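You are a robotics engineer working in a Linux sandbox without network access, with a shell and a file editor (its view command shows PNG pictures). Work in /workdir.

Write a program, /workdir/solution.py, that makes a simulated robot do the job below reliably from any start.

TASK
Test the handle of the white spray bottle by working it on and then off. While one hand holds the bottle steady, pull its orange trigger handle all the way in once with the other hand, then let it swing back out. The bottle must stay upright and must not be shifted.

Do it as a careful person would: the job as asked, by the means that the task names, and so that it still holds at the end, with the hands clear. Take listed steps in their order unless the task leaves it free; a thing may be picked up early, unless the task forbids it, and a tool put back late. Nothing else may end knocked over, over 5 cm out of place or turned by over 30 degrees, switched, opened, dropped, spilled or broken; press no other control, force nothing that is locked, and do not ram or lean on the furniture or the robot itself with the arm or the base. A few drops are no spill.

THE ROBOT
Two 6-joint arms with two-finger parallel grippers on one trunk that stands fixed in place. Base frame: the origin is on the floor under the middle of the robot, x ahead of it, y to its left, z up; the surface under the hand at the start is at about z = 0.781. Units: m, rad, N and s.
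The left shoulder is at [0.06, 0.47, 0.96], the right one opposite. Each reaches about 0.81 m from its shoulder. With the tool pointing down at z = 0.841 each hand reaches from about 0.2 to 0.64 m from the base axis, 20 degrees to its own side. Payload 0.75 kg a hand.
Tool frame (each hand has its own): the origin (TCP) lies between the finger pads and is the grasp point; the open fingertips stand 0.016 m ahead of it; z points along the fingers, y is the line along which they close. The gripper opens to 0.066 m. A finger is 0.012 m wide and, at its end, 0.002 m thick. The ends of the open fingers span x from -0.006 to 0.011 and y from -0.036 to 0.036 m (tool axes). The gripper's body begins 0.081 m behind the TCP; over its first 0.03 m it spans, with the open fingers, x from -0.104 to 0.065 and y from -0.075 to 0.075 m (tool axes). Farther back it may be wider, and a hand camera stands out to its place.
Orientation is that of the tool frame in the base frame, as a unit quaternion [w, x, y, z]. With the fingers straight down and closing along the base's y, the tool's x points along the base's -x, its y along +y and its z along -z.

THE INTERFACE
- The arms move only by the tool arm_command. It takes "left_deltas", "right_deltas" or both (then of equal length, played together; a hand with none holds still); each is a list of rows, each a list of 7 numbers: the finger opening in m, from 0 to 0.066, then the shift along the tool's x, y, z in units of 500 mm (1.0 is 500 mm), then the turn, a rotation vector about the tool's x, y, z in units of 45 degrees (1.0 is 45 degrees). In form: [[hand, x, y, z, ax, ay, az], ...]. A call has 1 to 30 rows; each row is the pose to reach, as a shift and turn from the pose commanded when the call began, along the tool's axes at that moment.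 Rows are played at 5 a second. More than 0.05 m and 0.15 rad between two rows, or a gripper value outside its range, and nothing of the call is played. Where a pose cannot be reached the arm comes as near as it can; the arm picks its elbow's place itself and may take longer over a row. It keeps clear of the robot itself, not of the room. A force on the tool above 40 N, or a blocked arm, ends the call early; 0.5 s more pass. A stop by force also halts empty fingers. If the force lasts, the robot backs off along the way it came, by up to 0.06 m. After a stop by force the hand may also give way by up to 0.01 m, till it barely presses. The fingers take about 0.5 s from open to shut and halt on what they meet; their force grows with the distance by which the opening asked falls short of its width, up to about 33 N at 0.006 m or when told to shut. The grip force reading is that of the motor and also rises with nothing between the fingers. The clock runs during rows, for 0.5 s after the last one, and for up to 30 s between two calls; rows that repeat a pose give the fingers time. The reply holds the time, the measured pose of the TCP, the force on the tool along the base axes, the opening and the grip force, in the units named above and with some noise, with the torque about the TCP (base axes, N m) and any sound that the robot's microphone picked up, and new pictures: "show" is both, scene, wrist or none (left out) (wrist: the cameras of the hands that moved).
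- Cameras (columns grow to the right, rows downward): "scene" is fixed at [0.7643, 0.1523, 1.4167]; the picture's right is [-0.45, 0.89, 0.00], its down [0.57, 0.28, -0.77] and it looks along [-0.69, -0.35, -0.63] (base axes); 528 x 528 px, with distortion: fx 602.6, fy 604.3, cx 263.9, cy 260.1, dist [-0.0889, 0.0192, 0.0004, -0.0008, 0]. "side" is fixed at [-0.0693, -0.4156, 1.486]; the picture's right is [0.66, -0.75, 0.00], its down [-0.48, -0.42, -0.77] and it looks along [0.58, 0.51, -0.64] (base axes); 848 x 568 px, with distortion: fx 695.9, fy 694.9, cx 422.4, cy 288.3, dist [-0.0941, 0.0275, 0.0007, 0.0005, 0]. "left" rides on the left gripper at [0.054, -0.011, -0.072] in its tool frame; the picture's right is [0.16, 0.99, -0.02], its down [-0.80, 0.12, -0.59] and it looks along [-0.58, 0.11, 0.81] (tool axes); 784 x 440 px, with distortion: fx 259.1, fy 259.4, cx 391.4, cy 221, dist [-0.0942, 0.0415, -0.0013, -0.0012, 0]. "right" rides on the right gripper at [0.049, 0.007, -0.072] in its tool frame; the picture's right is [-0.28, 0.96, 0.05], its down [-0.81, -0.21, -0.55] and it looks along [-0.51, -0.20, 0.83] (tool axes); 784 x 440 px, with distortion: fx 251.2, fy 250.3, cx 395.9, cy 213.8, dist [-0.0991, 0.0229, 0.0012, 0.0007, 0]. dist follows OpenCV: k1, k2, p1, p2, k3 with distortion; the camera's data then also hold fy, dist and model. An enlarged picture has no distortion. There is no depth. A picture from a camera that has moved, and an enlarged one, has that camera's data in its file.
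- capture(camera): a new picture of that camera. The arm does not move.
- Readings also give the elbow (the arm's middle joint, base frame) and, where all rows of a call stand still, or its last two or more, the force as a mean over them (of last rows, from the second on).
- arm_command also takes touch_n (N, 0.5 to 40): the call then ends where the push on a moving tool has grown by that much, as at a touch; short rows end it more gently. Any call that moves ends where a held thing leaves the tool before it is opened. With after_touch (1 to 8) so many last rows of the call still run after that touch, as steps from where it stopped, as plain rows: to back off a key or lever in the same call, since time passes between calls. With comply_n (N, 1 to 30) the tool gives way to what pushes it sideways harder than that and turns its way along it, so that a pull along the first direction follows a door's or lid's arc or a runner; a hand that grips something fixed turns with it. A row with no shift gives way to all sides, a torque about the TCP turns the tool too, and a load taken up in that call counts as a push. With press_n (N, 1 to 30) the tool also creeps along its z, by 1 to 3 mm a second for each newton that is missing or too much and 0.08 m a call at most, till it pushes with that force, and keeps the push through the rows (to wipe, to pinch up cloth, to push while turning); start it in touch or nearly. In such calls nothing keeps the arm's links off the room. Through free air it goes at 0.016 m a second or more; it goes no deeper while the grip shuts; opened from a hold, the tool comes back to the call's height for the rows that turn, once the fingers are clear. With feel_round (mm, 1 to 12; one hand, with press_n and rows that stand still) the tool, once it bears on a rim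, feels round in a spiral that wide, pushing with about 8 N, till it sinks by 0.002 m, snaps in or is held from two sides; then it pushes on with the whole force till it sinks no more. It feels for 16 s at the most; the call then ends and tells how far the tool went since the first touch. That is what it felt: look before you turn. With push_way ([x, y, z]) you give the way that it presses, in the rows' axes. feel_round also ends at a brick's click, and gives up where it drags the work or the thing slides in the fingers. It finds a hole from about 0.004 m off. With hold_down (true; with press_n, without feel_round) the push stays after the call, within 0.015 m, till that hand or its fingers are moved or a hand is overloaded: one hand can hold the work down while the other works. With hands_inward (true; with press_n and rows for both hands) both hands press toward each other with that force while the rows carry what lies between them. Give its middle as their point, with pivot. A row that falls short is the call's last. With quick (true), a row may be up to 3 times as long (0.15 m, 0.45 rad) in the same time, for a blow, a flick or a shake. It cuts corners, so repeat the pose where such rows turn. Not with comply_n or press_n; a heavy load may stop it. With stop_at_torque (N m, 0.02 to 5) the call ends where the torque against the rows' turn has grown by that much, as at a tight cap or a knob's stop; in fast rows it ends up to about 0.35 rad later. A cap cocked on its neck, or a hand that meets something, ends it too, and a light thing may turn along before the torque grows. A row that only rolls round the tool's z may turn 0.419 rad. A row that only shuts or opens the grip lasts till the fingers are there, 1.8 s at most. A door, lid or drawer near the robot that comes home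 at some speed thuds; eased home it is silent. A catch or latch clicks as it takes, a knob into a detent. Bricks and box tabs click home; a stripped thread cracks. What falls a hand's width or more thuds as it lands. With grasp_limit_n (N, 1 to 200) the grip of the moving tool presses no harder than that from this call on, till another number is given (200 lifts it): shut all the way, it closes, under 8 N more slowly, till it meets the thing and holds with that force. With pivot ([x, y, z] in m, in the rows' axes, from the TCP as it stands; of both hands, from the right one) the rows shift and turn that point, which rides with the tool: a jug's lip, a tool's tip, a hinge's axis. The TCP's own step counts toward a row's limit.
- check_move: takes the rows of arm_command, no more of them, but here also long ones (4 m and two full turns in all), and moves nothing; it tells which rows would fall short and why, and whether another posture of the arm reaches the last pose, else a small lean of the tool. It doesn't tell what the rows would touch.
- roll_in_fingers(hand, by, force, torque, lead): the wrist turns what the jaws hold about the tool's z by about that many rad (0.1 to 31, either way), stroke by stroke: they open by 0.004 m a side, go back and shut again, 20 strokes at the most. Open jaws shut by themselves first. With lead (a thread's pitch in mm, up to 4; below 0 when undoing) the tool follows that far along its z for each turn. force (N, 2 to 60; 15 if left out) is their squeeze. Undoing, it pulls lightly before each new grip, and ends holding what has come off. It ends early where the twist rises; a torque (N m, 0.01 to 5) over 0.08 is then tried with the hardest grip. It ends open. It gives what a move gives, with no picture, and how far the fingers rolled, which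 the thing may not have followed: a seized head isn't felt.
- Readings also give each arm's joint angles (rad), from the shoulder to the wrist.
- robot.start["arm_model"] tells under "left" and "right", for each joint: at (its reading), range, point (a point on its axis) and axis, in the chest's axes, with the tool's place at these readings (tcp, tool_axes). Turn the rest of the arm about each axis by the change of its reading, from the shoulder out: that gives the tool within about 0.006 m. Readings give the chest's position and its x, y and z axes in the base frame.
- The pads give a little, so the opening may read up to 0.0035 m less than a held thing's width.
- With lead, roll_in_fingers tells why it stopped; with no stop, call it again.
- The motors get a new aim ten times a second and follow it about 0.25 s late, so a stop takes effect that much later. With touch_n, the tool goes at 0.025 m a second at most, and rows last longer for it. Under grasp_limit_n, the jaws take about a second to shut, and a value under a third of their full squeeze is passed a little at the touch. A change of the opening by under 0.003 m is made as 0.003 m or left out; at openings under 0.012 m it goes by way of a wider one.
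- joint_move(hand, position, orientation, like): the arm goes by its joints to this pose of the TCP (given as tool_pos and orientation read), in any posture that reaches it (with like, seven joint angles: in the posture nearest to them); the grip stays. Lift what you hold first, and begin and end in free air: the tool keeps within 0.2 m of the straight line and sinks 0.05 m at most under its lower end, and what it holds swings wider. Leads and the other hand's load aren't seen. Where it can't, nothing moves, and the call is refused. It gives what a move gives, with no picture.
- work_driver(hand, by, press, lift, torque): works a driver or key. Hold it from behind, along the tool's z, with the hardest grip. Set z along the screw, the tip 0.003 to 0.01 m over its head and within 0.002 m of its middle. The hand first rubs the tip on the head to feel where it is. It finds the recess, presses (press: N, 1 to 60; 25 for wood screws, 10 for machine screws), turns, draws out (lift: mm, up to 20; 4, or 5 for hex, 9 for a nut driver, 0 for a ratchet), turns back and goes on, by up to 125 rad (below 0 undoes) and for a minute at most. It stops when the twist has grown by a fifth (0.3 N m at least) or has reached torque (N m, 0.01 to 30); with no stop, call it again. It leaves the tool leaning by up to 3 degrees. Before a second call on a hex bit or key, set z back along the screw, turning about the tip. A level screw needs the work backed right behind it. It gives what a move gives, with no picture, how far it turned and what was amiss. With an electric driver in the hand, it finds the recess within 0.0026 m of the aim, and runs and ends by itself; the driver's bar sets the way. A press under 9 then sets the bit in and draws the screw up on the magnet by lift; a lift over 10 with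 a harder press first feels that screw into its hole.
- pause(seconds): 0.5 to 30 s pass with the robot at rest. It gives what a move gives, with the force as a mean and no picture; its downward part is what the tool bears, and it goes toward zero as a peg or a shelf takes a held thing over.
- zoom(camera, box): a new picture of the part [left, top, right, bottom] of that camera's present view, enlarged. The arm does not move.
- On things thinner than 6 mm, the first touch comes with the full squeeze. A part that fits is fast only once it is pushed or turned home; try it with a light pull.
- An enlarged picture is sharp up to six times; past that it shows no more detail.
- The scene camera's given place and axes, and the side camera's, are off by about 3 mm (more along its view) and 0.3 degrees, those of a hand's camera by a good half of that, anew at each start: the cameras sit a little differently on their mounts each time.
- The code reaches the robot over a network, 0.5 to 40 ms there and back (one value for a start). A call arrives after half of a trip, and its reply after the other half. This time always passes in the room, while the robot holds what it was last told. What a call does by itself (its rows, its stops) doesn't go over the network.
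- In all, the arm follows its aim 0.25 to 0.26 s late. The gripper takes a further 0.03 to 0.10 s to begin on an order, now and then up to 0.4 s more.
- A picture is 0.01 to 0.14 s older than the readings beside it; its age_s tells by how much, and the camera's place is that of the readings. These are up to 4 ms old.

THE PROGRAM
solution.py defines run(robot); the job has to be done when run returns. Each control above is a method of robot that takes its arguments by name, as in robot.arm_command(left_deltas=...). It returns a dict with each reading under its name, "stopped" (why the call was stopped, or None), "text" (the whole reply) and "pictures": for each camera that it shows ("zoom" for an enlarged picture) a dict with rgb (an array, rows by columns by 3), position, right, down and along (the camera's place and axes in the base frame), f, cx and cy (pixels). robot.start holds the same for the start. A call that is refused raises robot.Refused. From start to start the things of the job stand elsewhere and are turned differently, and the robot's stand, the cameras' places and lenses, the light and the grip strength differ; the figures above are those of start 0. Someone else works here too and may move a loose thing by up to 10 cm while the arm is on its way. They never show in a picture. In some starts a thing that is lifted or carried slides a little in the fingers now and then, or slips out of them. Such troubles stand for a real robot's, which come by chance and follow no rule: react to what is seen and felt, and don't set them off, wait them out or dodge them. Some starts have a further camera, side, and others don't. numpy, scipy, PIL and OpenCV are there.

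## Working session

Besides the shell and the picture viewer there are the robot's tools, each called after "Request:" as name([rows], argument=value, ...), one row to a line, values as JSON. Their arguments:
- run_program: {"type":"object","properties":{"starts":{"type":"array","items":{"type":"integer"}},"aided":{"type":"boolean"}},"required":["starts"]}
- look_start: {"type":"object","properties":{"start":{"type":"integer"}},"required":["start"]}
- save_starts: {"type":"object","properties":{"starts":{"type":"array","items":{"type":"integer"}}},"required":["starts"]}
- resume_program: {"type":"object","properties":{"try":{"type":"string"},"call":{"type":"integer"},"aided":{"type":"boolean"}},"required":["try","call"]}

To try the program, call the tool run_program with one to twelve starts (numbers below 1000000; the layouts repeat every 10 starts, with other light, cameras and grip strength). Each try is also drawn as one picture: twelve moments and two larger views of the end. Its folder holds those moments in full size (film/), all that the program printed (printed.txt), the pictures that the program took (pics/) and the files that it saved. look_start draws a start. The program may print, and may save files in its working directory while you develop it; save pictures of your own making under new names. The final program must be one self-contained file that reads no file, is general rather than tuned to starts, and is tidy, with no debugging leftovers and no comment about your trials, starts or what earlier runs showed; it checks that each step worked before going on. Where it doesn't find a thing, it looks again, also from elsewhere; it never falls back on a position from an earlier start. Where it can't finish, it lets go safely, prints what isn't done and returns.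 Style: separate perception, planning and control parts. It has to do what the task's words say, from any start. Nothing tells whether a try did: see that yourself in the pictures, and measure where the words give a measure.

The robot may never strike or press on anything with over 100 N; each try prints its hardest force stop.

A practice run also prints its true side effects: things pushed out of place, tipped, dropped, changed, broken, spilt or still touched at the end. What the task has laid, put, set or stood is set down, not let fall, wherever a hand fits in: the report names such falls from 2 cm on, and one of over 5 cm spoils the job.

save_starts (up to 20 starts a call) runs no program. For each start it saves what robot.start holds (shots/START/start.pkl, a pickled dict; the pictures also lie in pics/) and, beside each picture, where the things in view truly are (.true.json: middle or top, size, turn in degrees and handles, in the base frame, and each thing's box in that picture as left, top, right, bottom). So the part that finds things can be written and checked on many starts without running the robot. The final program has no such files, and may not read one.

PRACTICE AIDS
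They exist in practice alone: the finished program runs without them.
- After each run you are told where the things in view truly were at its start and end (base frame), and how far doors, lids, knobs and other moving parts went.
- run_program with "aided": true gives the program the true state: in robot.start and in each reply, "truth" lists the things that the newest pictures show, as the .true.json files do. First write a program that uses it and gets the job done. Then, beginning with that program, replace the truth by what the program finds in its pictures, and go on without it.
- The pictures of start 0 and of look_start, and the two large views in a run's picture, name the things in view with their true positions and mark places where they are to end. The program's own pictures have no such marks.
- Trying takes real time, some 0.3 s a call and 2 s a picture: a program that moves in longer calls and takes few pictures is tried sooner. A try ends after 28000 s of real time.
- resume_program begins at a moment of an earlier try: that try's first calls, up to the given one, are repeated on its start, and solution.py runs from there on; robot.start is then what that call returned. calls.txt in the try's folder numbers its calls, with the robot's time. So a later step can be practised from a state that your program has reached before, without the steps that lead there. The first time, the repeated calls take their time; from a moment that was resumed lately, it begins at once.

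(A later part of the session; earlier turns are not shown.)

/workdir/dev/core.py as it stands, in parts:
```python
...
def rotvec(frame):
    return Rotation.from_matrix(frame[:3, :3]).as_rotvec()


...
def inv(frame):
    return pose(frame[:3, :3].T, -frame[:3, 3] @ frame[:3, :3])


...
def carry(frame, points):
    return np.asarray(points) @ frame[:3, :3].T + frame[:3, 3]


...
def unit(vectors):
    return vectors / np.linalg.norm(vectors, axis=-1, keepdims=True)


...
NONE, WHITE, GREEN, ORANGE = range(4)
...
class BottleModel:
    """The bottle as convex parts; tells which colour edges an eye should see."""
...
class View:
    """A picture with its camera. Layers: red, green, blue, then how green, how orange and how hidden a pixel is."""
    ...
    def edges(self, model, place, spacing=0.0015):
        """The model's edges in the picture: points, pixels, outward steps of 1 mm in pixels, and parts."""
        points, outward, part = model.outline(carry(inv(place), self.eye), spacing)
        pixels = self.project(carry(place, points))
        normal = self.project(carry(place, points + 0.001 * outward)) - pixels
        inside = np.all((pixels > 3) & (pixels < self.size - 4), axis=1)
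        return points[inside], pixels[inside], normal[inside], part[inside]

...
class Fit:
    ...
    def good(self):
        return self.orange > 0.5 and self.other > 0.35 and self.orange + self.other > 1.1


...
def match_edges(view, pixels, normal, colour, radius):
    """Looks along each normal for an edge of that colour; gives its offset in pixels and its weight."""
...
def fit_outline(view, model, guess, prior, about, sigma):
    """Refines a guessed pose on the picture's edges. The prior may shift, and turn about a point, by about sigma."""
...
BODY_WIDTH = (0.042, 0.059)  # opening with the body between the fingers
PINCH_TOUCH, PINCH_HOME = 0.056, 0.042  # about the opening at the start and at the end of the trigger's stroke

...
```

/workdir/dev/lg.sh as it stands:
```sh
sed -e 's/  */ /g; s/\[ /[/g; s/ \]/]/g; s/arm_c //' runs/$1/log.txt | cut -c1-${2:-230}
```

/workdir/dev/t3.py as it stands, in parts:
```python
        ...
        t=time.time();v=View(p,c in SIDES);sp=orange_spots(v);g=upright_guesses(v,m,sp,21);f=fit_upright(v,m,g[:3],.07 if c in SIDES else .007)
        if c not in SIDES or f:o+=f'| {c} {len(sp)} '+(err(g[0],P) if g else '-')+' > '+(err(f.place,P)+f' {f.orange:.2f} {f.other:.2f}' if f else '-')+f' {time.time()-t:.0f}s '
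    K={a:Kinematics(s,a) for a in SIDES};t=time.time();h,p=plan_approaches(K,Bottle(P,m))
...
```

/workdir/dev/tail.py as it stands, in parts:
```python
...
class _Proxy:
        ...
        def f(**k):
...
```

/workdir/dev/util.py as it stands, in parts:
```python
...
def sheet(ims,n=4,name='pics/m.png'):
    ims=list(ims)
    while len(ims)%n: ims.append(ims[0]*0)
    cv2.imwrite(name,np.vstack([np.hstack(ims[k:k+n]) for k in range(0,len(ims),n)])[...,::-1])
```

Request:
run_program(starts=[6,0,1,2,3], aided=true)

```text
start 6: the program ran to its end; ended at 73 s after 39 calls; force stops 0; side effects: none; picture: runs/006_start6/film.png
truly, at the start (base frame, m): craft cleaner bottle middle [0.366, -0.041, 0.885], turned 128.0 degrees; craft cleaner bottle trigger middle [0.385, -0.065, 0.953], turned to -0.0 degrees (shut 0.0, open 20.0); banding wheel plate middle [0.622, 0.204, 0.813], turned to 0.0 degrees (shut 0.0, open 360.0); banding wheel middle [0.622, 0.204, 0.79], turned -142.0 degrees; bunny figurine middle [0.605, -0.172, 0.803], turned 93.0 degrees; large paint bottle cap middle [0.602, -0.397, 0.912], turned -110.0 degrees; large paint bottle middle [0.602, -0.397, 0.844], turned -110.0 degrees; lower palette sheet middle [0.643, -0.207, 0.773], its own corners [[0.515, -0.077, 0.775], [0.54, -0.341, 0.773], [0.764, -0.333, 0.773], [0.745, -0.053, 0.779]], 100% lying open; upper palette sheet middle [0.647, -0.214, 0.774], its own corners [[0.515, -0.083, 0.775], [0.558, -0.365, 0.779], [0.771, -0.346, 0.778], [0.743, -0.055, 0.779]], 100% lying open; bunny figurine middle [0.667, -0.228, 0.803], turned 94.0 degrees
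truly, at the end (base frame, m): craft cleaner bottle middle [0.366, -0.042, 0.885], turned 127.0 degrees; craft cleaner bottle trigger middle [0.384, -0.066, 0.953], turned to -0.0 degrees (shut 0.0, open 20.0)
truly, parts that move: craft cleaner bottle trigger turns from 0 (shut) to 20 (open) degrees: -0 at the start, -0 to 20 on the way, -0 at the end; banding wheel plate turns from 0 (shut) to 360 (open) degrees: 0 at the start, 0 to 0 on the way, 0 at the end
Done: the trigger was pulled in once and has swung back out.

start 0: the program ran to its end; ended at 112 s after 59 calls; force stops 0; side effects: none; picture: runs/006_start0/film.png
truly, at the start (base frame, m): craft cleaner bottle middle [0.365, -0.027, 0.893], turned -87.0 degrees; craft cleaner bottle trigger middle [0.364, 0.004, 0.961], turned to -0.0 degrees (shut 0.0, open 20.0); large paint bottle cap middle [0.555, -0.471, 0.92], turned -115.0 degrees; bunny figurine middle [0.578, -0.246, 0.811], turned 87.0 degrees; large paint bottle middle [0.555, -0.471, 0.852], turned -115.0 degrees; lower palette sheet middle [0.613, -0.285, 0.781], its own corners [[0.498, -0.144, 0.783], [0.498, -0.409, 0.781], [0.722, -0.421, 0.781], [0.728, -0.141, 0.787]], 100% lying open; upper palette sheet middle [0.617, -0.292, 0.782], its own corners [[0.497, -0.15, 0.783], [0.514, -0.434, 0.787], [0.728, -0.435, 0.786], [0.726, -0.143, 0.787]], 100% lying open; bunny figurine middle [0.635, -0.308, 0.811], turned 88.0 degrees
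truly, at the end (base frame, m): craft cleaner bottle middle [0.365, -0.027, 0.893], turned -88.0 degrees; craft cleaner bottle trigger middle [0.364, 0.004, 0.961], turned to -0.0 degrees (shut 0.0, open 20.0); bunny figurine middle [0.578, -0.246, 0.811], turned 87.0 degrees; lower palette sheet middle [0.613, -0.285, 0.781], its own corners [[0.498, -0.144, 0.783], [0.498, -0.409, 0.781], [0.722, -0.421, 0.781], [0.728, -0.141, 0.787]], 100% lying open; upper palette sheet middle [0.617, -0.292, 0.782], its own corners [[0.497, -0.15, 0.783], [0.514, -0.434, 0.787], [0.728, -0.435, 0.786], [0.726, -0.143, 0.787]], 100% lying open
truly, parts that move: craft cleaner bottle trigger turns from 0 (shut) to 20 (open) degrees: -0 at the start, -0 to 20 on the way, -0 at the end; banding wheel plate turns from 0 (shut) to 360 (open) degrees: 0 at the start, 0 to 0 on the way, 0 at the end
Looking again: the right hand's camera doesn't show the bottle where it should be.
Done: the trigger was pulled in once and has swung back out.

start 1: the program ran to its end; ended at 160 s after 86 calls; force stops 0; side effects: none; picture: runs/006_start1/film.png
truly, at the start (base frame, m): craft cleaner bottle middle [0.498, -0.012, 0.886], turned -88.0 degrees; craft cleaner bottle trigger middle [0.497, 0.018, 0.954], turned to -0.0 degrees (shut 0.0, open 20.0); banding wheel plate middle [0.674, 0.125, 0.814], turned to 0.0 degrees (shut 0.0, open 360.0); banding wheel middle [0.674, 0.125, 0.791], turned -115.0 degrees; craft dryer middle [0.642, 0.36, 0.803], turned -130.0 degrees; craft dryer switch middle [0.68, 0.38, 0.823], slid to 0.0 (shut 0.0, open 0.012)
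truly, at the end (base frame, m): craft cleaner bottle middle [0.498, -0.012, 0.886], turned -88.0 degrees; craft cleaner bottle trigger middle [0.497, 0.018, 0.954], turned to -0.0 degrees (shut 0.0, open 20.0); large paint bottle cap middle [0.661, -0.384, 0.913], turned -107.0 degrees; bunny figurine middle [0.652, -0.158, 0.804], turned 95.0 degrees; large paint bottle middle [0.661, -0.384, 0.845], turned -107.0 degrees; bunny figurine middle [0.717, -0.212, 0.804], turned 96.0 degrees; lower palette sheet middle [0.692, -0.192, 0.774], its own corners [[0.558, -0.069, 0.777], [0.596, -0.331, 0.775], [0.819, -0.311, 0.774], [0.785, -0.033, 0.78]], 100% lying open; upper palette sheet middle [0.697, -0.198, 0.775], its own corners [[0.557, -0.075, 0.777], [0.615, -0.354, 0.78], [0.827, -0.324, 0.779], [0.784, -0.035, 0.781]], 100% lying open; banding wheel plate middle [0.674, 0.125, 0.814], turned to 0.0 degrees (shut 0.0, open 360.0)
truly, parts that move: craft cleaner bottle trigger turns from 0 (shut) to 20 (open) degrees: -0 at the start, -0 to -0 on the way, -0 at the end; banding wheel plate turns from 0 (shut) to 360 (open) degrees: 0 at the start, 0 to 0 on the way, 0 at the end; craft dryer switch slides from 0 (shut) to 12 (open) mm: 0 at the start, 0 to 0 on the way, 0 at the end
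Looking again: the right hand's camera doesn't show the bottle where it should be.
Looking again: the right hand's camera doesn't show the bottle where it should be.
Looking again: the right hand's camera doesn't show the bottle where it should be.
Stopped, because the right hand's camera doesn't show the bottle where it should be. Not done: hold the bottle; pull the trigger all the way in; let the trigger swing out; leave the bottle standing in its place.

start 2: the program ran to its end; ended at 74 s after 39 calls; force stops 0; side effects: none; picture: runs/006_start2/film.png
truly, at the start (base frame, m): craft cleaner bottle middle [0.556, -0.015, 0.898], turned 133.0 degrees; craft cleaner bottle trigger middle [0.578, -0.037, 0.966], turned to -0.0 degrees (shut 0.0, open 20.0); banding wheel plate middle [0.647, 0.076, 0.826], turned to 0.0 degrees (shut 0.0, open 360.0); banding wheel middle [0.647, 0.076, 0.802], turned -34.0 degrees; bunny figurine middle [0.684, -0.236, 0.816], turned 94.0 degrees
truly, at the end (base frame, m): craft cleaner bottle middle [0.556, -0.014, 0.898], turned 133.0 degrees; craft cleaner bottle trigger middle [0.577, -0.036, 0.966], turned to -0.0 degrees (shut 0.0, open 20.0); banding wheel plate middle [0.647, 0.076, 0.826], turned to 0.0 degrees (shut 0.0, open 360.0); banding wheel middle [0.647, 0.076, 0.802], turned -34.0 degrees; bunny figurine middle [0.684, -0.236, 0.816], turned 94.0 degrees; craft dryer middle [0.69, 0.282, 0.814], turned -131.0 degrees
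truly, parts that move: craft cleaner bottle trigger turns from 0 (shut) to 20 (open) degrees: -0 at the start, -0 to 20 on the way, -0 at the end; banding wheel plate turns from 0 (shut) to 360 (open) degrees: 0 at the start, 0 to 0 on the way, 0 at the end; craft dryer switch slides from 0 (shut) to 12 (open) mm: 0 at the start, 0 to 0 on the way, 0 at the end; glue gun trigger turns from 0 (shut) to 22 (open) degrees: -0 at the start, -0 to -0 on the way, -0 at the end; glue gun switch slides from 0 (shut) to 10 (open) mm: 0 at the start, 0 to 0 on the way, 0 at the end
Done: the trigger was pulled in once and has swung back out.

start 3: the program ran to its end; ended at 76 s after 38 calls; force stops 0; side effects: none; picture: runs/006_start3/film.png
truly, at the start (base frame, m): craft cleaner bottle middle [0.526, -0.002, 0.888], turned 22.0 degrees; craft cleaner bottle trigger middle [0.497, -0.014, 0.956], turned to -0.0 degrees (shut 0.0, open 20.0); bunny figurine middle [0.744, -0.127, 0.806], turned 96.0 degrees; large paint bottle cap middle [0.756, -0.352, 0.915], turned -106.0 degrees; banding wheel plate middle [0.698, 0.135, 0.816], turned to 0.0 degrees (shut 0.0, open 360.0); large paint bottle middle [0.756, -0.352, 0.847], turned -106.0 degrees; lower palette sheet middle [0.785, -0.16, 0.776], its own corners [[0.648, -0.039, 0.779], [0.691, -0.3, 0.777], [0.913, -0.277, 0.776], [0.876, 0.0, 0.782]], 100% lying open; banding wheel middle [0.698, 0.135, 0.793], turned -116.0 degrees
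truly, at the end (base frame, m): craft cleaner bottle middle [0.524, -0.003, 0.888], turned 23.0 degrees; craft cleaner bottle trigger middle [0.496, -0.015, 0.956], turned to -0.0 degrees (shut 0.0, open 20.0); banding wheel plate middle [0.698, 0.135, 0.816], turned to 0.0 degrees (shut 0.0, open 360.0)
truly, parts that move: craft cleaner bottle trigger turns from 0 (shut) to 20 (open) degrees: -0 at the start, -0 to 20 on the way, -0 at the end; banding wheel plate turns from 0 (shut) to 360 (open) degrees: 0 at the start, 0 to 0 on the way, 0 at the end; craft dryer switch slides from 0 (shut) to 12 (open) mm: 0 at the start, 0 to 0 on the way, 0 at the end
Done: the trigger was pulled in once and has swung back out.
```

```bash
cd /workdir && python dev/rep.py 006
```

```text
006_start0 n59 t111 minfit 0.44/0.55 | 42 HOLD r w50.1 g13: c0,0,0 p0,0,0 y0 t0 T-0 | 50 SQ w43.5 g32 click sw17.5: c1,2,0 p1,2,0 y0 t0 T20 | 51 OPEN sw1.6: c-2,-1,1 p-3,-1,1 y-1 t1 T-0 | END c0,0,0 p1,0,0 y-1 t0 T-0
006_start1 n86 t160 minfit 0.44/0.59 |  | END c0,0,0 p0,0,0 y0 t0 T-0
006_start2 n39 t74 minfit 0.53/0.60 | 22 HOLD l w50.0 g13: c0,1,0 p0,0,1 y0 t0 T-0 | 30 SQ w45.0 g31 click sw19.4: c-1,1,0 p-2,1,1 y0 t1 T20 | 31 OPEN sw0.0: c0,1,0 p-1,1,1 y0 t0 T-0 | END c-1,1,0 p-1,0,1 y0 t0 T-0
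006_start3 n38 t75 minfit 0.58/0.63 | 21 HOLD r w50.2 g13: c0,1,0 p0,0,0 y0 t0 T-0 | 29 SQ w43.7 g31 click sw19.4: c1,1,1 p1,2,0 y1 t0 T20 | 30 OPEN sw0.4: c0,0,1 p-2,1,1 y1 t1 T-0 | END c2,0,0 p1,1,0 y1 t0 T-0
006_start6 n39 t73 minfit 0.65/0.59 | 21 HOLD l w50.2 g13: c0,0,0 p-1,-1,0 y0 t0 T-0 | 30 SQ w46.9 g30 click sw19.5: c1,-1,0 p-1,-2,0 y0 t0 T20 | 31 OPEN sw0.5: c0,-1,0 p0,-2,0 y-1 t0 T-0 | END c1,-1,0 p0,-1,0 y-1 t0 T-0
```

```bash
cd /workdir && for s in 0 1; do sh dev/lg.sh 006_start$s 260 | grep fit | sed 's/B\[.*T-0.0//; s/w66.0 g0.. //' | head -14; done
cat > dev/showfit.py <<'E'
import sys,pickle,os
from util import *
def load_pic(f):
    j=json.load(open(f[:-4]+'.json'));return cv2.imread(f)[...,::-1].copy(),j
def pics_of(d):
    """call number -> picture file"""
    o=pickle.load(open(d+'/out.pkl','rb'));files=sorted(f for f in glob.glob(d+'/pics/*.png') if '/000_' not in f)
    idx=[i+1 for i,(n,k,r) in enumerate(o['calls']) if n in('zoom','capture') or k.get('show')]
    assert len(idx)==len(files),(len(idx),len(files))
    return o,dict(zip(idx,files))
if __name__=='__main__':
    d='runs/'+sys.argv[1];o,P=pics_of(d);print(P[int(sys.argv[2])],load_pic(P[int(sys.argv[2])])[1])
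E
python dev/showfit.py 006_start1 17
```

```text
16 r t23.6 F[4 1 6]  fit 0.78 0.77 miss [2.4 5. 7.1] [-1.1 1.5 -2.6] bias [2.1 4.1 6.4] [-0.6 1.5 -2.7]
17 r t26.7 F[2 1 -1]  fit 0.46 0.78
18 r t27.6 F[2 1 0]  fit 0.44 0.74
37 r t60.8 F[4 1 4]  fit 0.81 0.72 miss [4.2 3.9 6.8] [-1.5 1.8 -2.6] bias [2. 2.9 6.3] [-1.1 1.5 -2.7]
38 r t63.9 F[-5 -2 -1]  fit 0.51 0.71 miss [0.3 2.1 0.4] [0.2 0.3 -0.2] bias [2. 4. 7.3] [-0.8 1.5 -2.8]
39 r t66.1 F[-3 0 -3]  fit 0.62 0.74 miss [1.8 1.1 0.2] [0.1 -0.1 -0.2] bias [2.2 4. 7.4] [-0.8 1.2 -2.9]
40 r t68.6 F[5 0 -2]  fit 0.82 0.72 miss [-1.2 -1.8 -0.5] [0.4 -0.3 -0.] bias [1.9 4. 7.6] [-0.7 1. -2.9]
41 r t70.8 F[1 1 -2]  fit 0.81 0.55 miss [-0.5 -0.5 0.1] [0. 0.6 0.3] bias [1.2 3.5 7.5] [-0.9 1.7 -2.9]
43 l t74.4 F[1 2 3]  fit 0.82 0.74 miss [2.4 9.7 6.8] [0.4 0.8 0.2] bias [-1.7 9.9 5.] [0.4 0.5 0.2]
44 l t77.5 F[1 -11 0]  fit 0.64 0.74 miss [0.3 -0.9 1.6] [0.1 0.2 -0.3] bias [-2.1 8.7 4.9] [0.5 0.5 -0.]
45 l t79.8 F[1 -4 1]  fit 0.59 0.69 miss [0.7 -0.3 0.2] [-0.5 0.5 -0.2] bias [-2.5 7.9 5.4] [0.2 0.7 -0.2]
46 l t81.9 F[0 -4 -2]  fit 0.60 0.61 miss [1.2 -0.1 0.4] [-0.3 0.3 -0.1] bias [-2.8 7.5 5.6] [-0. 0.9 -0.4]
47 l t83.7 F[0 4 0]  fit 0.57 0.63 miss [-0.7 0.2 -0.2] [-0.4 -0.1 -0.] bias [-3.3 7.2 6.] [-0.4 0.8 -0.5]
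48 l t85.6 F[0 -7 0]  fit 0.72 0.72 miss [1.5 -0.2 -0.7] [-0.5 0.4 -0.2] bias [-2.8 7.1 5.9] [-0.7 0.9 -0.8]
16 r t25.1 w65.9 g0.0 F[0 1 4]  fit 0.73 0.72 miss [3.8 -4.5 1.3] [1.6 1.1 2.7] bias [-0.8 -5.1 -0.5] [1.5 0.7 2.5]
17 r t28.3 w65.9 g0.0 F[-7 -1 0]  fit 0.49 0.64
18 r t29.1 w65.9 g0.0 F[-6 -1 0]  fit 0.48 0.64
37 r t64.5 w65.9 g0.0 F[-1 1 5]  fit 0.75 0.74 miss [3.4 -4.6 0.8] [1.5 1.1 2.5] bias [-0.9 -4.9 -1.1] [1.4 0.8 2.4]
38 r t67.6 w65.9 g0.1 F[7 3 -1]  fit 0.47 0.59
39 r t68.4 w65.9 g0.1 F[6 2 -1]  fit 0.44 0.65
58 r t104.2 w65.9 g0.1 F[-14 -2 4]  fit 0.76 0.75 miss [6.6 -3.2 1.4] [0.8 1.3 3.3] bias [-1.2 -6.1 -0.9] [0.9 0.9 2.5]
59 r t107.3 w65.9 g0.2 F[7 2 -1]  fit 0.48 0.62
60 r t108.2 w65.9 g0.1 F[8 2 -2]  fit 0.47 0.64
79 r t143.3 w65.9 g0.1 F[4 2 4]  fit 0.74 0.76 miss [2.3 -5.5 0.9] [1.1 1. 2.3] bias [-0.8 -5.5 -1.] [1.2 0.8 2.4]
80 r t146.5 w65.9 g0.0 F[9 1 -2]  fit 0.49 0.64
81 r t147.3 w65.9 g0.1 F[7 2 -2]  fit 0.49 0.59
runs/006_start1/pics/021_right.png {'position': [0.4877, -0.2014, 0.8421], 'right': [-0.9805, -0.0232, 0.1951], 'down': [0.1877, -0.4024, 0.896], 'along': [0.0578, 0.9152, 0.3989], 'f': 241.5, 'cx': 380.8, 'cy': 219.1, 'fy': 242.2, 'dist': [-0.053, 0.0101, 0.0006, -0.001, 0], 'model': 'radial', 'age_s': 0.029}
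```

```bash
cd /workdir && cat > dev/showfit.py <<'E'
import sys,pickle,os
from util import *
def load_pic(f):
    j=json.load(open(f[:-4]+'.json'));j['rgb']=cv2.imread(f)[...,::-1].copy();return j
def pics_of(d):
    """call number -> picture file"""
    o=pickle.load(open(d+'/out.pkl','rb'));files=sorted(f for f in glob.glob(d+'/pics/*.png') if '/000_' not in f)
    idx=[i+1 for i,(n,k,r) in enumerate(o['calls']) if n in('zoom','capture') or k.get('show')]
    assert len(idx)==len(files),(len(idx),len(files))
    return o,dict(zip(idx,files))
def refit(d,n):
    o,P=pics_of('runs/'+d);rec=[r for r in o['fits'] if r[0]==n][0]
    pic=load_pic(P[n]);v=View(pic,on_hand='zoom' not in P[n]);v.frame=rec[1];m=BottleModel(rec[7])
    return pic,v,m,rec,fit_outline(v,m,*rec[3:7])
if __name__=='__main__':
    ims=[]
    for a in sys.argv[1:]:
        d,n=a.split(':');pic,v,m,rec,f=refit(d,int(n));print(a,f'{f.orange:.2f} {f.other:.2f}')
        pts,px,nm,part=v.edges(m,f.place);pm=np.linalg.norm(nm,axis=1)
        off,w=match_edges(v,px,unit(nm),m.colour[part],max(3,np.round(1.5*np.median(pm))))
        im=pic['rgb'].copy()
        for p,o_,w_,k in zip(px,off,w,pm): cv2.circle(im,tuple(np.round(p).astype(int)),1,(0,0,255) if w_>0.2 and abs(o_)<2.5*max(.5,.3*k) else (255,0,0),-1)
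        ims.append(im)
    sheet(ims,2)
E
python dev/showfit.py 006_start1:17 006_start0:17 006_start0:47 006_start2:17
```

```text
006_start1:17 0.49 0.64
006_start0:17 0.46 0.78
006_start0:47 0.57 0.63
006_start2:17 0.53 0.73
```

View /workdir/pics/m.png

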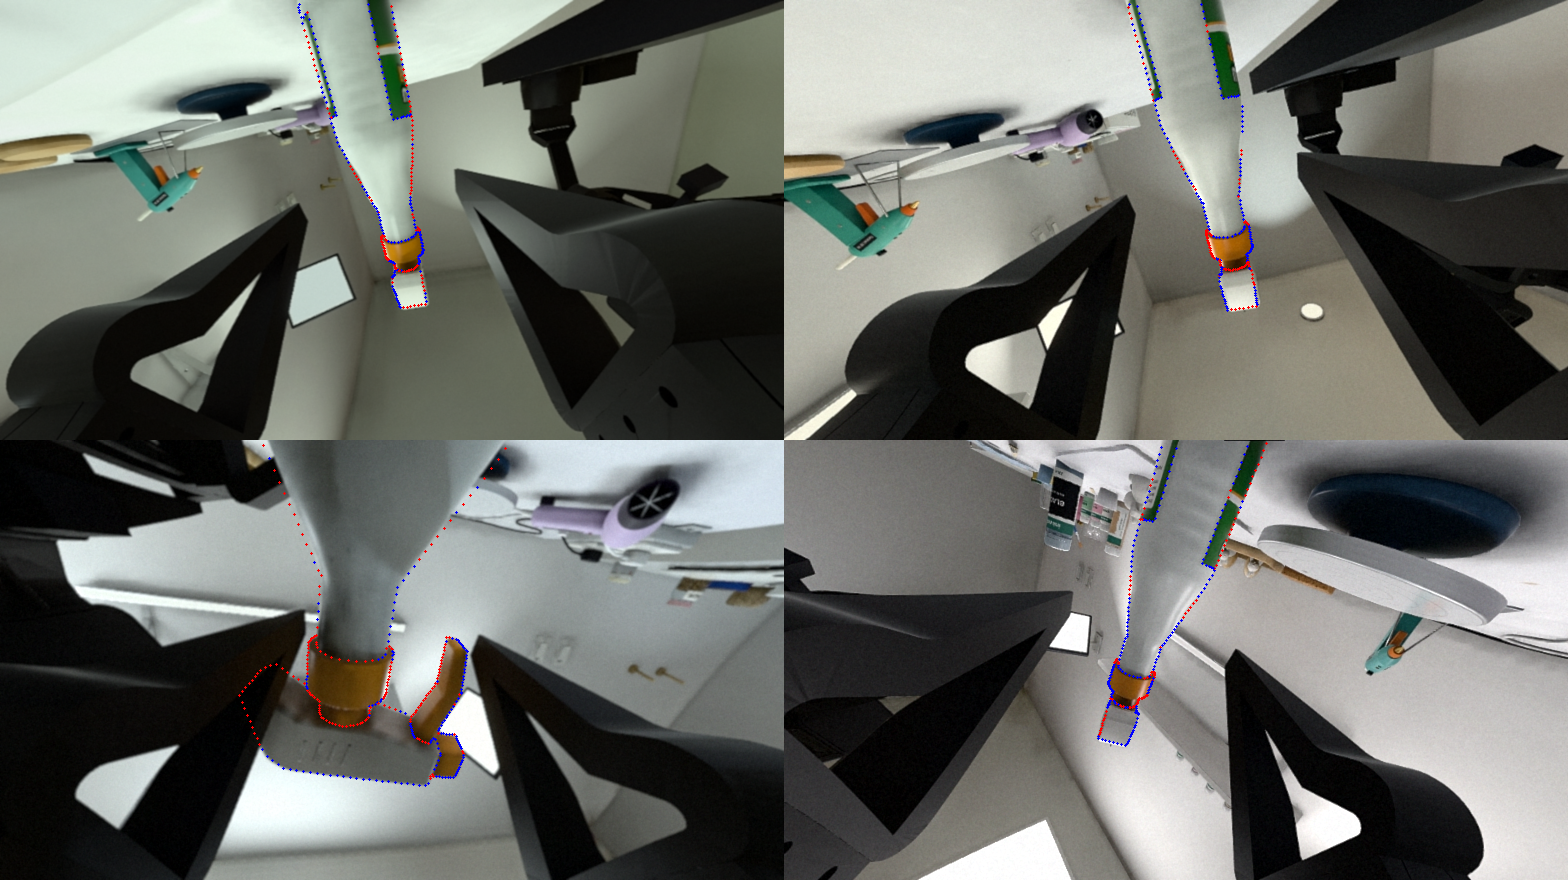

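```bash
cd /workdir && grep -h -o 'bottle .*' runs/006_start*/log.txt | awk '{print}' | cut -c1-80 | head -40 | grep "', '" ; cat > dev/showfit2.py <<'E'
from showfit import *
ims=[]
for a in sys.argv[1:]:
    d,n,*free=a.split(':');pic,v,m,rec,f=refit(d,int(n))
    if free:
        for _ in range(3): f=fit_outline(v,m,f.place,f.place,rec[5],[.02]*3+[.2]*3)
    print(a,f'{f.orange:.2f} {f.other:.2f}',err(f.place,rec[2]),np.degrees(rotvec(inv(rec[2])@f.place)),(carry(inv(f.place),rec[5])-carry(inv(rec[2]),rec[5]))*1e3)
    pts,px,nm,part=v.edges(m,f.place);pm=np.linalg.norm(nm,axis=1)
    off,w=match_edges(v,px,unit(nm),m.colour[part],max(3,np.round(1.5*np.median(pm))))
    q=px[m.colour[part]==ORANGE];size=500
    c=(q.min(0)+q.max(0))/2;s=size/(1.5*(q.max(0)-q.min(0)).max())
    M=np.array([[s,0,size/2-s*c[0]],[0,s,size/2-s*c[1]]]);im=cv2.warpAffine(pic['rgb'],M,(size,size),flags=cv2.INTER_CUBIC)
    for p,o_,w_,k in zip(px,off,w,pm): cv2.circle(im,tuple(np.round(M@np.r_[p,1]).astype(int)),1,(0,0,255) if w_>0.2 and abs(o_)<2.5*max(.5,.3*k) else (255,0,0),-1)
    ims.append(im)
sheet(ims,3)
E
python dev/showfit2.py 006_start0:45 006_start0:47 006_start0:47:f 006_start0:48 006_start3:26 006_start2:27
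```

```text
bottle [368.1 -33.5 785. ] 92.9 s1.000 ['0.91/0.75', '0.81/0.75']
bottle [368.  -33.6 784.9] 92.9 s1.001 ['0.91/0.73', '0.81/0.78']
bottle [368.1 -33.5 784.9] 92.9 s1.001 ['0.93/0.73', '0.81/0.76']
bottle [368.2 -33.4 785. ] 92.9 s1.000 ['0.91/0.74', '0.81/0.76']
bottle [368.1 -33.5 784.9] 92.9 s1.001 ['0.91/0.74', '0.81/0.76']
bottle [368.1 -33.5 784.9] 92.9 s1.001 ['0.91/0.74', '0.81/0.76']
bottle [368.  -33.2 785. ] 92.3 s1.001 ['0.91/0.76', '0.84/0.78']
bottle [498.2 -19.9 777.5] 92.2 s0.997 ['1.00/0.85', '0.77/0.64']
bottle [497.8 -20.3 777.4] 92.3 s0.998 ['1.00/0.85', '0.90/0.75']
bottle [497.8 -20.3 777.4] 92.3 s0.998 ['1.00/0.85', '0.90/0.76']
bottle [497.8 -20.3 777.4] 92.3 s0.998 ['0.99/0.83', '0.89/0.67']
bottle [497.8 -20.3 777.4] 92.3 s0.998 ['1.00/0.84', '0.90/0.77']
bottle [497.8 -20.3 777.4] 92.3 s0.998 ['1.00/0.86', '0.90/0.77']
bottle [497.8 -20.3 777.4] 92.3 s0.998 ['1.00/0.83', '0.89/0.69']
bottle [497.8 -20.3 777.4] 92.3 s0.998 ['1.00/0.84', '0.88/0.77']
bottle [497.8 -20.3 777.4] 92.3 s0.998 ['1.00/0.85', '0.90/0.76']
bottle [497.8 -20.3 777.4] 92.2 s0.998 ['1.00/0.83', '0.88/0.69']
bottle [497.8 -20.3 777.4] 92.3 s0.998 ['1.00/0.84', '0.90/0.77']
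bottle [497.9 -20.3 777.4] 92.3 s0.998 ['1.00/0.85', '0.90/0.76']
bottle [553.7  -7.3 790.9] -46.3 s0.999 ['0.81/0.71', '0.89/0.69']
bottle [539.3   0.7 782.1] -158.2 s0.997 ['0.94/0.71', '0.99/0.74']
bottle [539.3   0.6 782.1] -158.2 s0.997 ['0.98/0.74', '0.94/0.69']
bottle [539.3   0.7 782.1] -158.2 s0.997 ['0.94/0.70', '0.99/0.74']
bottle [537.9   0.5 782.1] -157.1 s0.997 ['0.97/0.76', '0.94/0.70']
bottle [362.7 -32.  779.6] -52.1 s0.996 ['0.99/0.66', '0.75/0.65']
006_start0:45 0.59 0.69 0mm/0d [0. 0. 0.] [0. 0. 0.]
006_start0:47 0.57 0.63 0mm/0d [0. 0. 0.] [0. 0. 0.]
006_start0:47:f 0.41 0.31 24mm/21d [10.4  0.6 17.9] [ 4.6 -0.9 -1.5]
006_start0:48 0.72 0.72 0mm/0d [0. 0. 0.] [0. 0. 0.]
006_start3:26 0.67 0.65 0mm/0d [0. 0. 0.] [0. 0. 0.]
006_start2:27 0.92 0.67 0mm/0d [0. 0. 0.] [0. 0. 0.]
```

View /workdir/pics/m.png

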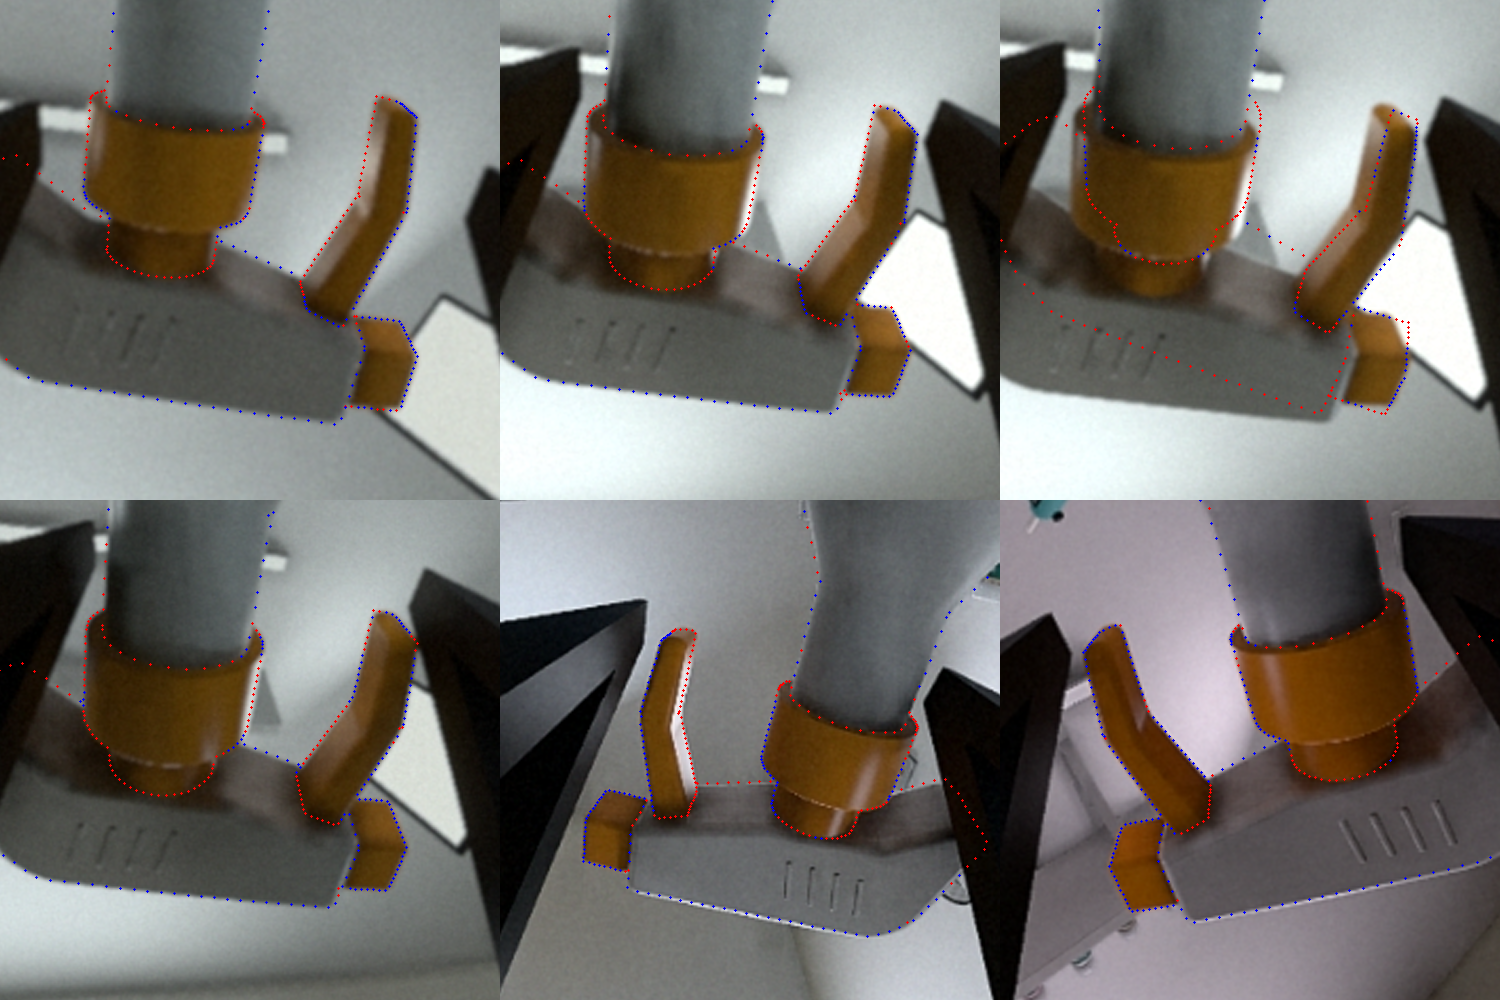

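```bash
cd /workdir && python - <<'E'
s=open('dev/core.py').read()
s=s.replace("self.orange > 0.5 and self.other > 0.35 and self.orange + self.other > 1.1","self.orange > 0.3 and self.other > 0.35 and self.orange + self.other > 0.95")
s=s.replace("PINCH_TOUCH, PINCH_HOME = 0.056, 0.042","PINCH_TOUCH, PINCH_HOME = 0.058, 0.044")
open('dev/core.py','w').write(s)
E
cat dev/core.py dev/tail.py > solution.py
```

```text
(no output)
```

Request:
run_program(starts=[11,14,15,17,18,19], aided=true)

```text
start 11: the program ran to its end; ended at 77 s after 38 calls; force stops 0; side effects: none; picture: runs/007_start11/film.png
truly, at the start (base frame, m): craft cleaner bottle middle [0.498, -0.012, 0.886], turned -88.0 degrees; craft cleaner bottle trigger middle [0.497, 0.019, 0.954], turned to -0.0 degrees (shut 0.0, open 20.0); banding wheel plate middle [0.674, 0.125, 0.814], turned to 0.0 degrees (shut 0.0, open 360.0); banding wheel middle [0.674, 0.125, 0.791], turned -115.0 degrees; craft dryer middle [0.642, 0.36, 0.803], turned -129.0 degrees
truly, at the end (base frame, m): craft cleaner bottle middle [0.498, -0.013, 0.886], turned -87.0 degrees; craft cleaner bottle trigger middle [0.496, 0.018, 0.954], turned to -0.0 degrees (shut 0.0, open 20.0); bunny figurine middle [0.652, -0.158, 0.804], turned 96.0 degrees; lower palette sheet middle [0.692, -0.191, 0.774], its own corners [[0.558, -0.068, 0.777], [0.596, -0.33, 0.775], [0.819, -0.311, 0.774], [0.785, -0.033, 0.78]], 100% lying open; upper palette sheet middle [0.697, -0.198, 0.775], its own corners [[0.557, -0.074, 0.777], [0.616, -0.353, 0.78], [0.827, -0.324, 0.779], [0.784, -0.034, 0.781]], 100% lying open; banding wheel plate middle [0.674, 0.125, 0.814], turned to 0.0 degrees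 (shut 0.0, open 360.0)
truly, parts that move: craft cleaner bottle trigger turns from 0 (shut) to 20 (open) degrees: -0 at the start, -0 to 20 on the way, -0 at the end; banding wheel plate turns from 0 (shut) to 360 (open) degrees: 0 at the start, 0 to 0 on the way, 0 at the end; craft dryer switch slides from 0 (shut) to 12 (open) mm: 0 at the start, 0 to 0 on the way, 0 at the end
Done: the trigger was pulled in once and has swung back out.

start 14: the program ran to its end; ended at 74 s after 39 calls; force stops 0; side effects: none; picture: runs/007_start14/film.png
truly, at the start (base frame, m): craft cleaner bottle middle [0.549, 0.005, 0.885], turned -150.0 degrees; craft cleaner bottle trigger middle [0.575, 0.02, 0.953], turned to -0.0 degrees (shut 0.0, open 20.0); bunny figurine middle [0.746, -0.226, 0.803], turned 91.0 degrees; banding wheel plate middle [0.694, 0.123, 0.813], turned to 0.0 degrees (shut 0.0, open 360.0)
truly, at the end (base frame, m): craft cleaner bottle middle [0.548, 0.005, 0.885], turned -150.0 degrees; craft cleaner bottle trigger middle [0.575, 0.02, 0.953], turned to -0.0 degrees (shut 0.0, open 20.0); banding wheel plate middle [0.694, 0.123, 0.813], turned to 0.0 degrees (shut 0.0, open 360.0); banding wheel middle [0.694, 0.123, 0.789], turned -127.0 degrees
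truly, parts that move: craft cleaner bottle trigger turns from 0 (shut) to 20 (open) degrees: -0 at the start, -0 to 20 on the way, -0 at the end; banding wheel plate turns from 0 (shut) to 360 (open) degrees: 0 at the start, 0 to 0 on the way, 0 at the end; craft dryer switch slides from 0 (shut) to 12 (open) mm: 0 at the start, 0 to 0 on the way, 0 at the end
Done: the trigger was pulled in once and has swung back out.

start 15: the program ran to its end; ended at 86 s after 42 calls; force stops 0; side effects: none; picture: runs/007_start15/film.png
truly, at the start (base frame, m): craft cleaner bottle middle [0.47, 0.009, 0.897], turned -13.0 degrees; craft cleaner bottle trigger middle [0.44, 0.016, 0.965], turned to -0.0 degrees (shut 0.0, open 20.0); bunny figurine middle [0.635, -0.102, 0.814], turned 95.0 degrees; large paint bottle cap middle [0.643, -0.328, 0.923], turned -107.0 degrees; large paint bottle middle [0.643, -0.328, 0.856], turned -107.0 degrees; banding wheel plate middle [0.655, 0.272, 0.825], turned to 0.0 degrees (shut 0.0, open 360.0); lower palette sheet middle [0.675, -0.136, 0.785], its own corners [[0.541, -0.012, 0.787], [0.579, -0.275, 0.785], [0.802, -0.255, 0.785], [0.769, 0.023, 0.791]], 100% lying open; upper palette sheet middle [0.68, -0.142, 0.786], its own corners [[0.541, -0.018, 0.787], [0.598, -0.297, 0.791], [0.81, -0.268, 0.79], [0.767, 0.021, 0.791]], 100% lying open; bunny figurine middle [0.7, -0.156, 0.814], turned 96.0 degrees; banding wheel middle [0.655, 0.272, 0.801], turned -73.0 degrees
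truly, at the end (base frame, m): craft cleaner bottle middle [0.47, 0.009, 0.897], turned -14.0 degrees; craft cleaner bottle trigger middle [0.44, 0.016, 0.965], turned to -0.0 degrees (shut 0.0, open 20.0); large paint bottle cap middle [0.643, -0.328, 0.923], turned -107.0 degrees; bunny figurine middle [0.635, -0.102, 0.814], turned 95.0 degrees; large paint bottle middle [0.643, -0.328, 0.856], turned -107.0 degrees; bunny figurine middle [0.7, -0.156, 0.814], turned 96.0 degrees; lower palette sheet middle [0.675, -0.136, 0.785], its own corners [[0.541, -0.012, 0.787], [0.579, -0.275, 0.785], [0.802, -0.255, 0.785], [0.769, 0.023, 0.791]], 100% lying open; upper palette sheet middle [0.68, -0.142, 0.786], its own corners [[0.541, -0.018, 0.787], [0.598, -0.297, 0.791], [0.81, -0.268, 0.79], [0.767, 0.021, 0.791]], 100% lying open
truly, parts that move: craft cleaner bottle trigger turns from 0 (shut) to 20 (open) degrees: -0 at the start, -0 to 20 on the way, -0 at the end; banding wheel plate turns from 0 (shut) to 360 (open) degrees: 0 at the start, 0 to 0 on the way, 0 at the end
Done: the trigger was pulled in once and has swung back out.

start 17: the program ran to its end; ended at 93 s after 46 calls; force stops 0; side effects: none; picture: runs/007_start17/film.png
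truly, at the start (base frame, m): craft cleaner bottle middle [0.529, 0.004, 0.891], turned 93.0 degrees; craft cleaner bottle trigger middle [0.531, -0.026, 0.958], turned to -0.0 degrees (shut 0.0, open 20.0); banding wheel plate middle [0.646, 0.103, 0.819], turned to 0.0 degrees (shut 0.0, open 360.0); bunny figurine middle [0.651, -0.181, 0.808], turned 96.0 degrees; banding wheel middle [0.646, 0.103, 0.795], turned -94.0 degrees; craft dryer middle [0.64, 0.337, 0.807], turned -129.0 degrees; large paint bottle cap middle [0.66, -0.407, 0.917], turned -107.0 degrees; lower palette sheet middle [0.691, -0.215, 0.779], its own corners [[0.556, -0.092, 0.781], [0.595, -0.354, 0.779], [0.818, -0.334, 0.778], [0.784, -0.056, 0.785]], 100% lying open
truly, at the end (base frame, m): craft cleaner bottle middle [0.528, 0.003, 0.891], turned 93.0 degrees; craft cleaner bottle trigger middle [0.53, -0.027, 0.958], turned to -0.0 degrees (shut 0.0, open 20.0); banding wheel plate middle [0.646, 0.103, 0.819], turned to 0.0 degrees (shut 0.0, open 360.0); banding wheel middle [0.646, 0.103, 0.795], turned -94.0 degrees; craft dryer switch middle [0.678, 0.357, 0.827], slid to 0.0 (shut 0.0, open 0.012); craft dryer middle [0.64, 0.337, 0.807], turned -129.0 degrees; glue gun switch middle [0.92, 0.191, 0.908], slid to 0.0 (shut 0.0, open 0.01); round wooden base middle [0.822, 0.066, 0.784], turned -88.0 degrees
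truly, parts that move: craft cleaner bottle trigger turns from 0 (shut) to 20 (open) degrees: -0 at the start, -0 to 20 on the way, -0 at the end; banding wheel plate turns from 0 (shut) to 360 (open) degrees: 0 at the start, 0 to 0 on the way, 0 at the end; craft dryer switch slides from 0 (shut) to 12 (open) mm: 0 at the start, 0 to 0 on the way, 0 at the end; glue gun trigger turns from 0 (shut) to 22 (open) degrees: -0 at the start, -0 to -0 on the way, -0 at the end; glue gun switch slides from 0 (shut) to 10 (open) mm: 0 at the start, 0 to 0 on the way, 0 at the end
Done: the trigger was pulled in once and has swung back out.

start 18: the program ran to its end; ended at 72 s after 39 calls; force stops 0; side effects: none; picture: runs/007_start18/film.png
truly, at the start (base frame, m): craft cleaner bottle middle [0.493, -0.018, 0.883], turned 57.0 degrees; craft cleaner bottle trigger middle [0.476, -0.044, 0.951], turned to -0.0 degrees (shut 0.0, open 20.0)
truly, at the end (base frame, m): craft cleaner bottle middle [0.493, -0.019, 0.883], turned 57.0 degrees; craft cleaner bottle trigger middle [0.476, -0.044, 0.951], turned to -0.0 degrees (shut 0.0, open 20.0)
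truly, parts that move: craft cleaner bottle trigger turns from 0 (shut) to 20 (open) degrees: -0 at the start, -0 to 20 on the way, -0 at the end; banding wheel plate turns from 0 (shut) to 360 (open) degrees: 0 at the start, 0 to 0 on the way, 0 at the end
Done: the trigger was pulled in once and has swung back out.

start 19: the program ran to its end; ended at 75 s after 40 calls; force stops 0; side effects: none; picture: runs/007_start19/film.png
truly, at the start (base frame, m): craft cleaner bottle middle [0.49, -0.011, 0.893], turned 70.0 degrees; craft cleaner bottle trigger middle [0.479, -0.039, 0.961], turned to -0.0 degrees (shut 0.0, open 20.0); banding wheel plate middle [0.599, 0.152, 0.821], turned to 0.0 degrees (shut 0.0, open 360.0); bunny figurine middle [0.623, -0.176, 0.811], turned 85.0 degrees; large paint bottle cap middle [0.589, -0.399, 0.92], turned -118.0 degrees; banding wheel middle [0.599, 0.152, 0.798], turned -98.0 degrees; large paint bottle middle [0.589, -0.399, 0.852], turned -118.0 degrees; lower palette sheet middle [0.656, -0.216, 0.781], its own corners [[0.547, -0.07, 0.784], [0.536, -0.335, 0.782], [0.758, -0.357, 0.781], [0.777, -0.077, 0.787]], 100% lying open; upper palette sheet middle [0.659, -0.224, 0.782], its own corners [[0.545, -0.076, 0.783], [0.55, -0.361, 0.787], [0.764, -0.371, 0.786], [0.775, -0.079, 0.788]], 100% lying open; bunny figurine middle [0.676, -0.24, 0.811], turned 86.0 degrees
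truly, at the end (base frame, m): craft cleaner bottle middle [0.489, -0.012, 0.893], turned 71.0 degrees; craft cleaner bottle trigger middle [0.479, -0.041, 0.961], turned to -0.0 degrees (shut 0.0, open 20.0); large paint bottle cap middle [0.589, -0.399, 0.92], turned -118.0 degrees; bunny figurine middle [0.623, -0.176, 0.811], turned 85.0 degrees; banding wheel plate middle [0.599, 0.152, 0.821], turned to 0.0 degrees (shut 0.0, open 360.0); lower palette sheet middle [0.656, -0.216, 0.781], its own corners [[0.547, -0.07, 0.784], [0.536, -0.335, 0.782], [0.758, -0.357, 0.781], [0.777, -0.077, 0.787]], 100% lying open; bunny figurine middle [0.676, -0.24, 0.811], turned 86.0 degrees; upper palette sheet middle [0.659, -0.224, 0.782], its own corners [[0.545, -0.076, 0.783], [0.55, -0.361, 0.787], [0.764, -0.371, 0.786], [0.775, -0.079, 0.788]], 100% lying open; banding wheel middle [0.599, 0.152, 0.798], turned -98.0 degrees
truly, parts that move: craft cleaner bottle trigger turns from 0 (shut) to 20 (open) degrees: -0 at the start, -0 to 20 on the way, -0 at the end; banding wheel plate turns from 0 (shut) to 360 (open) degrees: 0 at the start, 0 to 0 on the way, 0 at the end; craft dryer switch slides from 0 (shut) to 12 (open) mm: 0 at the start, 0 to 0 on the way, 0 at the end
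Done: the trigger was pulled in once and has swung back out.
```

```bash
cd /workdir && python dev/rep.py 007
```

```text
007_start11 n38 t77 minfit 0.49/0.59 | 21 HOLD r w50.0 g13: c0,0,0 p-1,0,0 y0 t0 T-0 | 29 SQ w47.2 g20 click sw18.0: c0,1,0 p-1,2,0 y1 t0 T20 | 30 OPEN sw0.5: c-1,0,0 p-2,0,0 y1 t0 T-0 | END c-1,0,0 p-1,0,0 y1 t0 T-0
007_start14 n39 t73 minfit 0.48/0.60 | 22 HOLD r w49.9 g15: c0,0,0 p0,0,1 y0 t0 T-0 | 30 SQ w46.8 g31 click sw17.4: c-1,1,0 p-1,1,1 y0 t0 T20 | 31 OPEN sw1.0: c-1,1,0 p-1,1,1 y0 t0 T-0 | END c-1,1,0 p-1,1,0 y0 t0 T-0
007_start15 n42 t85 minfit 0.70/0.63 | 22 HOLD l w50.2 g13: c0,0,0 p0,0,0 y-1 t0 T-0 | 33 SQ w45.6 g32 click sw18.0: c0,0,0 p-1,-1,1 y-1 t1 T20 | 34 OPEN sw0.0: c0,0,0 p-2,-1,1 y-1 t1 T-0 | END c0,0,0 p0,0,0 y-1 t0 T-0
007_start17 n46 t92 minfit 0.42/0.45 | 24 HOLD l w50.2 g15: c0,1,0 p0,0,0 y0 t0 T-0 | 37 SQ w48.0 g29 click sw16.8: c1,-1,0 p0,-1,1 y0 t1 T20 | 38 OPEN sw0.6: c1,-1,0 p1,-1,0 y0 t0 T-0 | END c1,-1,0 p1,-2,0 y0 t0 T-0
007_start18 n39 t72 minfit 0.62/0.57 | 21 HOLD r w50.2 g13: c0,0,0 p-1,1,0 y0 t0 T-0 | 30 SQ w45.5 g33 click sw18.0: c0,1,0 p-1,2,0 y0 t0 T20 | 31 OPEN sw0.0: c0,0,1 p-2,0,0 y0 t1 T-0 | END c1,1,0 p0,0,0 y0 t0 T-0
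007_start19 n40 t74 minfit 0.57/0.56 | 23 HOLD r w50.3 g12: c0,-1,0 p-1,0,0 y0 t0 T-0 | 31 SQ w45.1 g32 click sw17.0: c0,0,0 p0,1,0 y1 t0 T20 | 32 OPEN sw0.8: c-2,-1,1 p-4,0,1 y1 t1 T-0 | END c1,-1,0 p1,0,0 y1 t0 T-0
```

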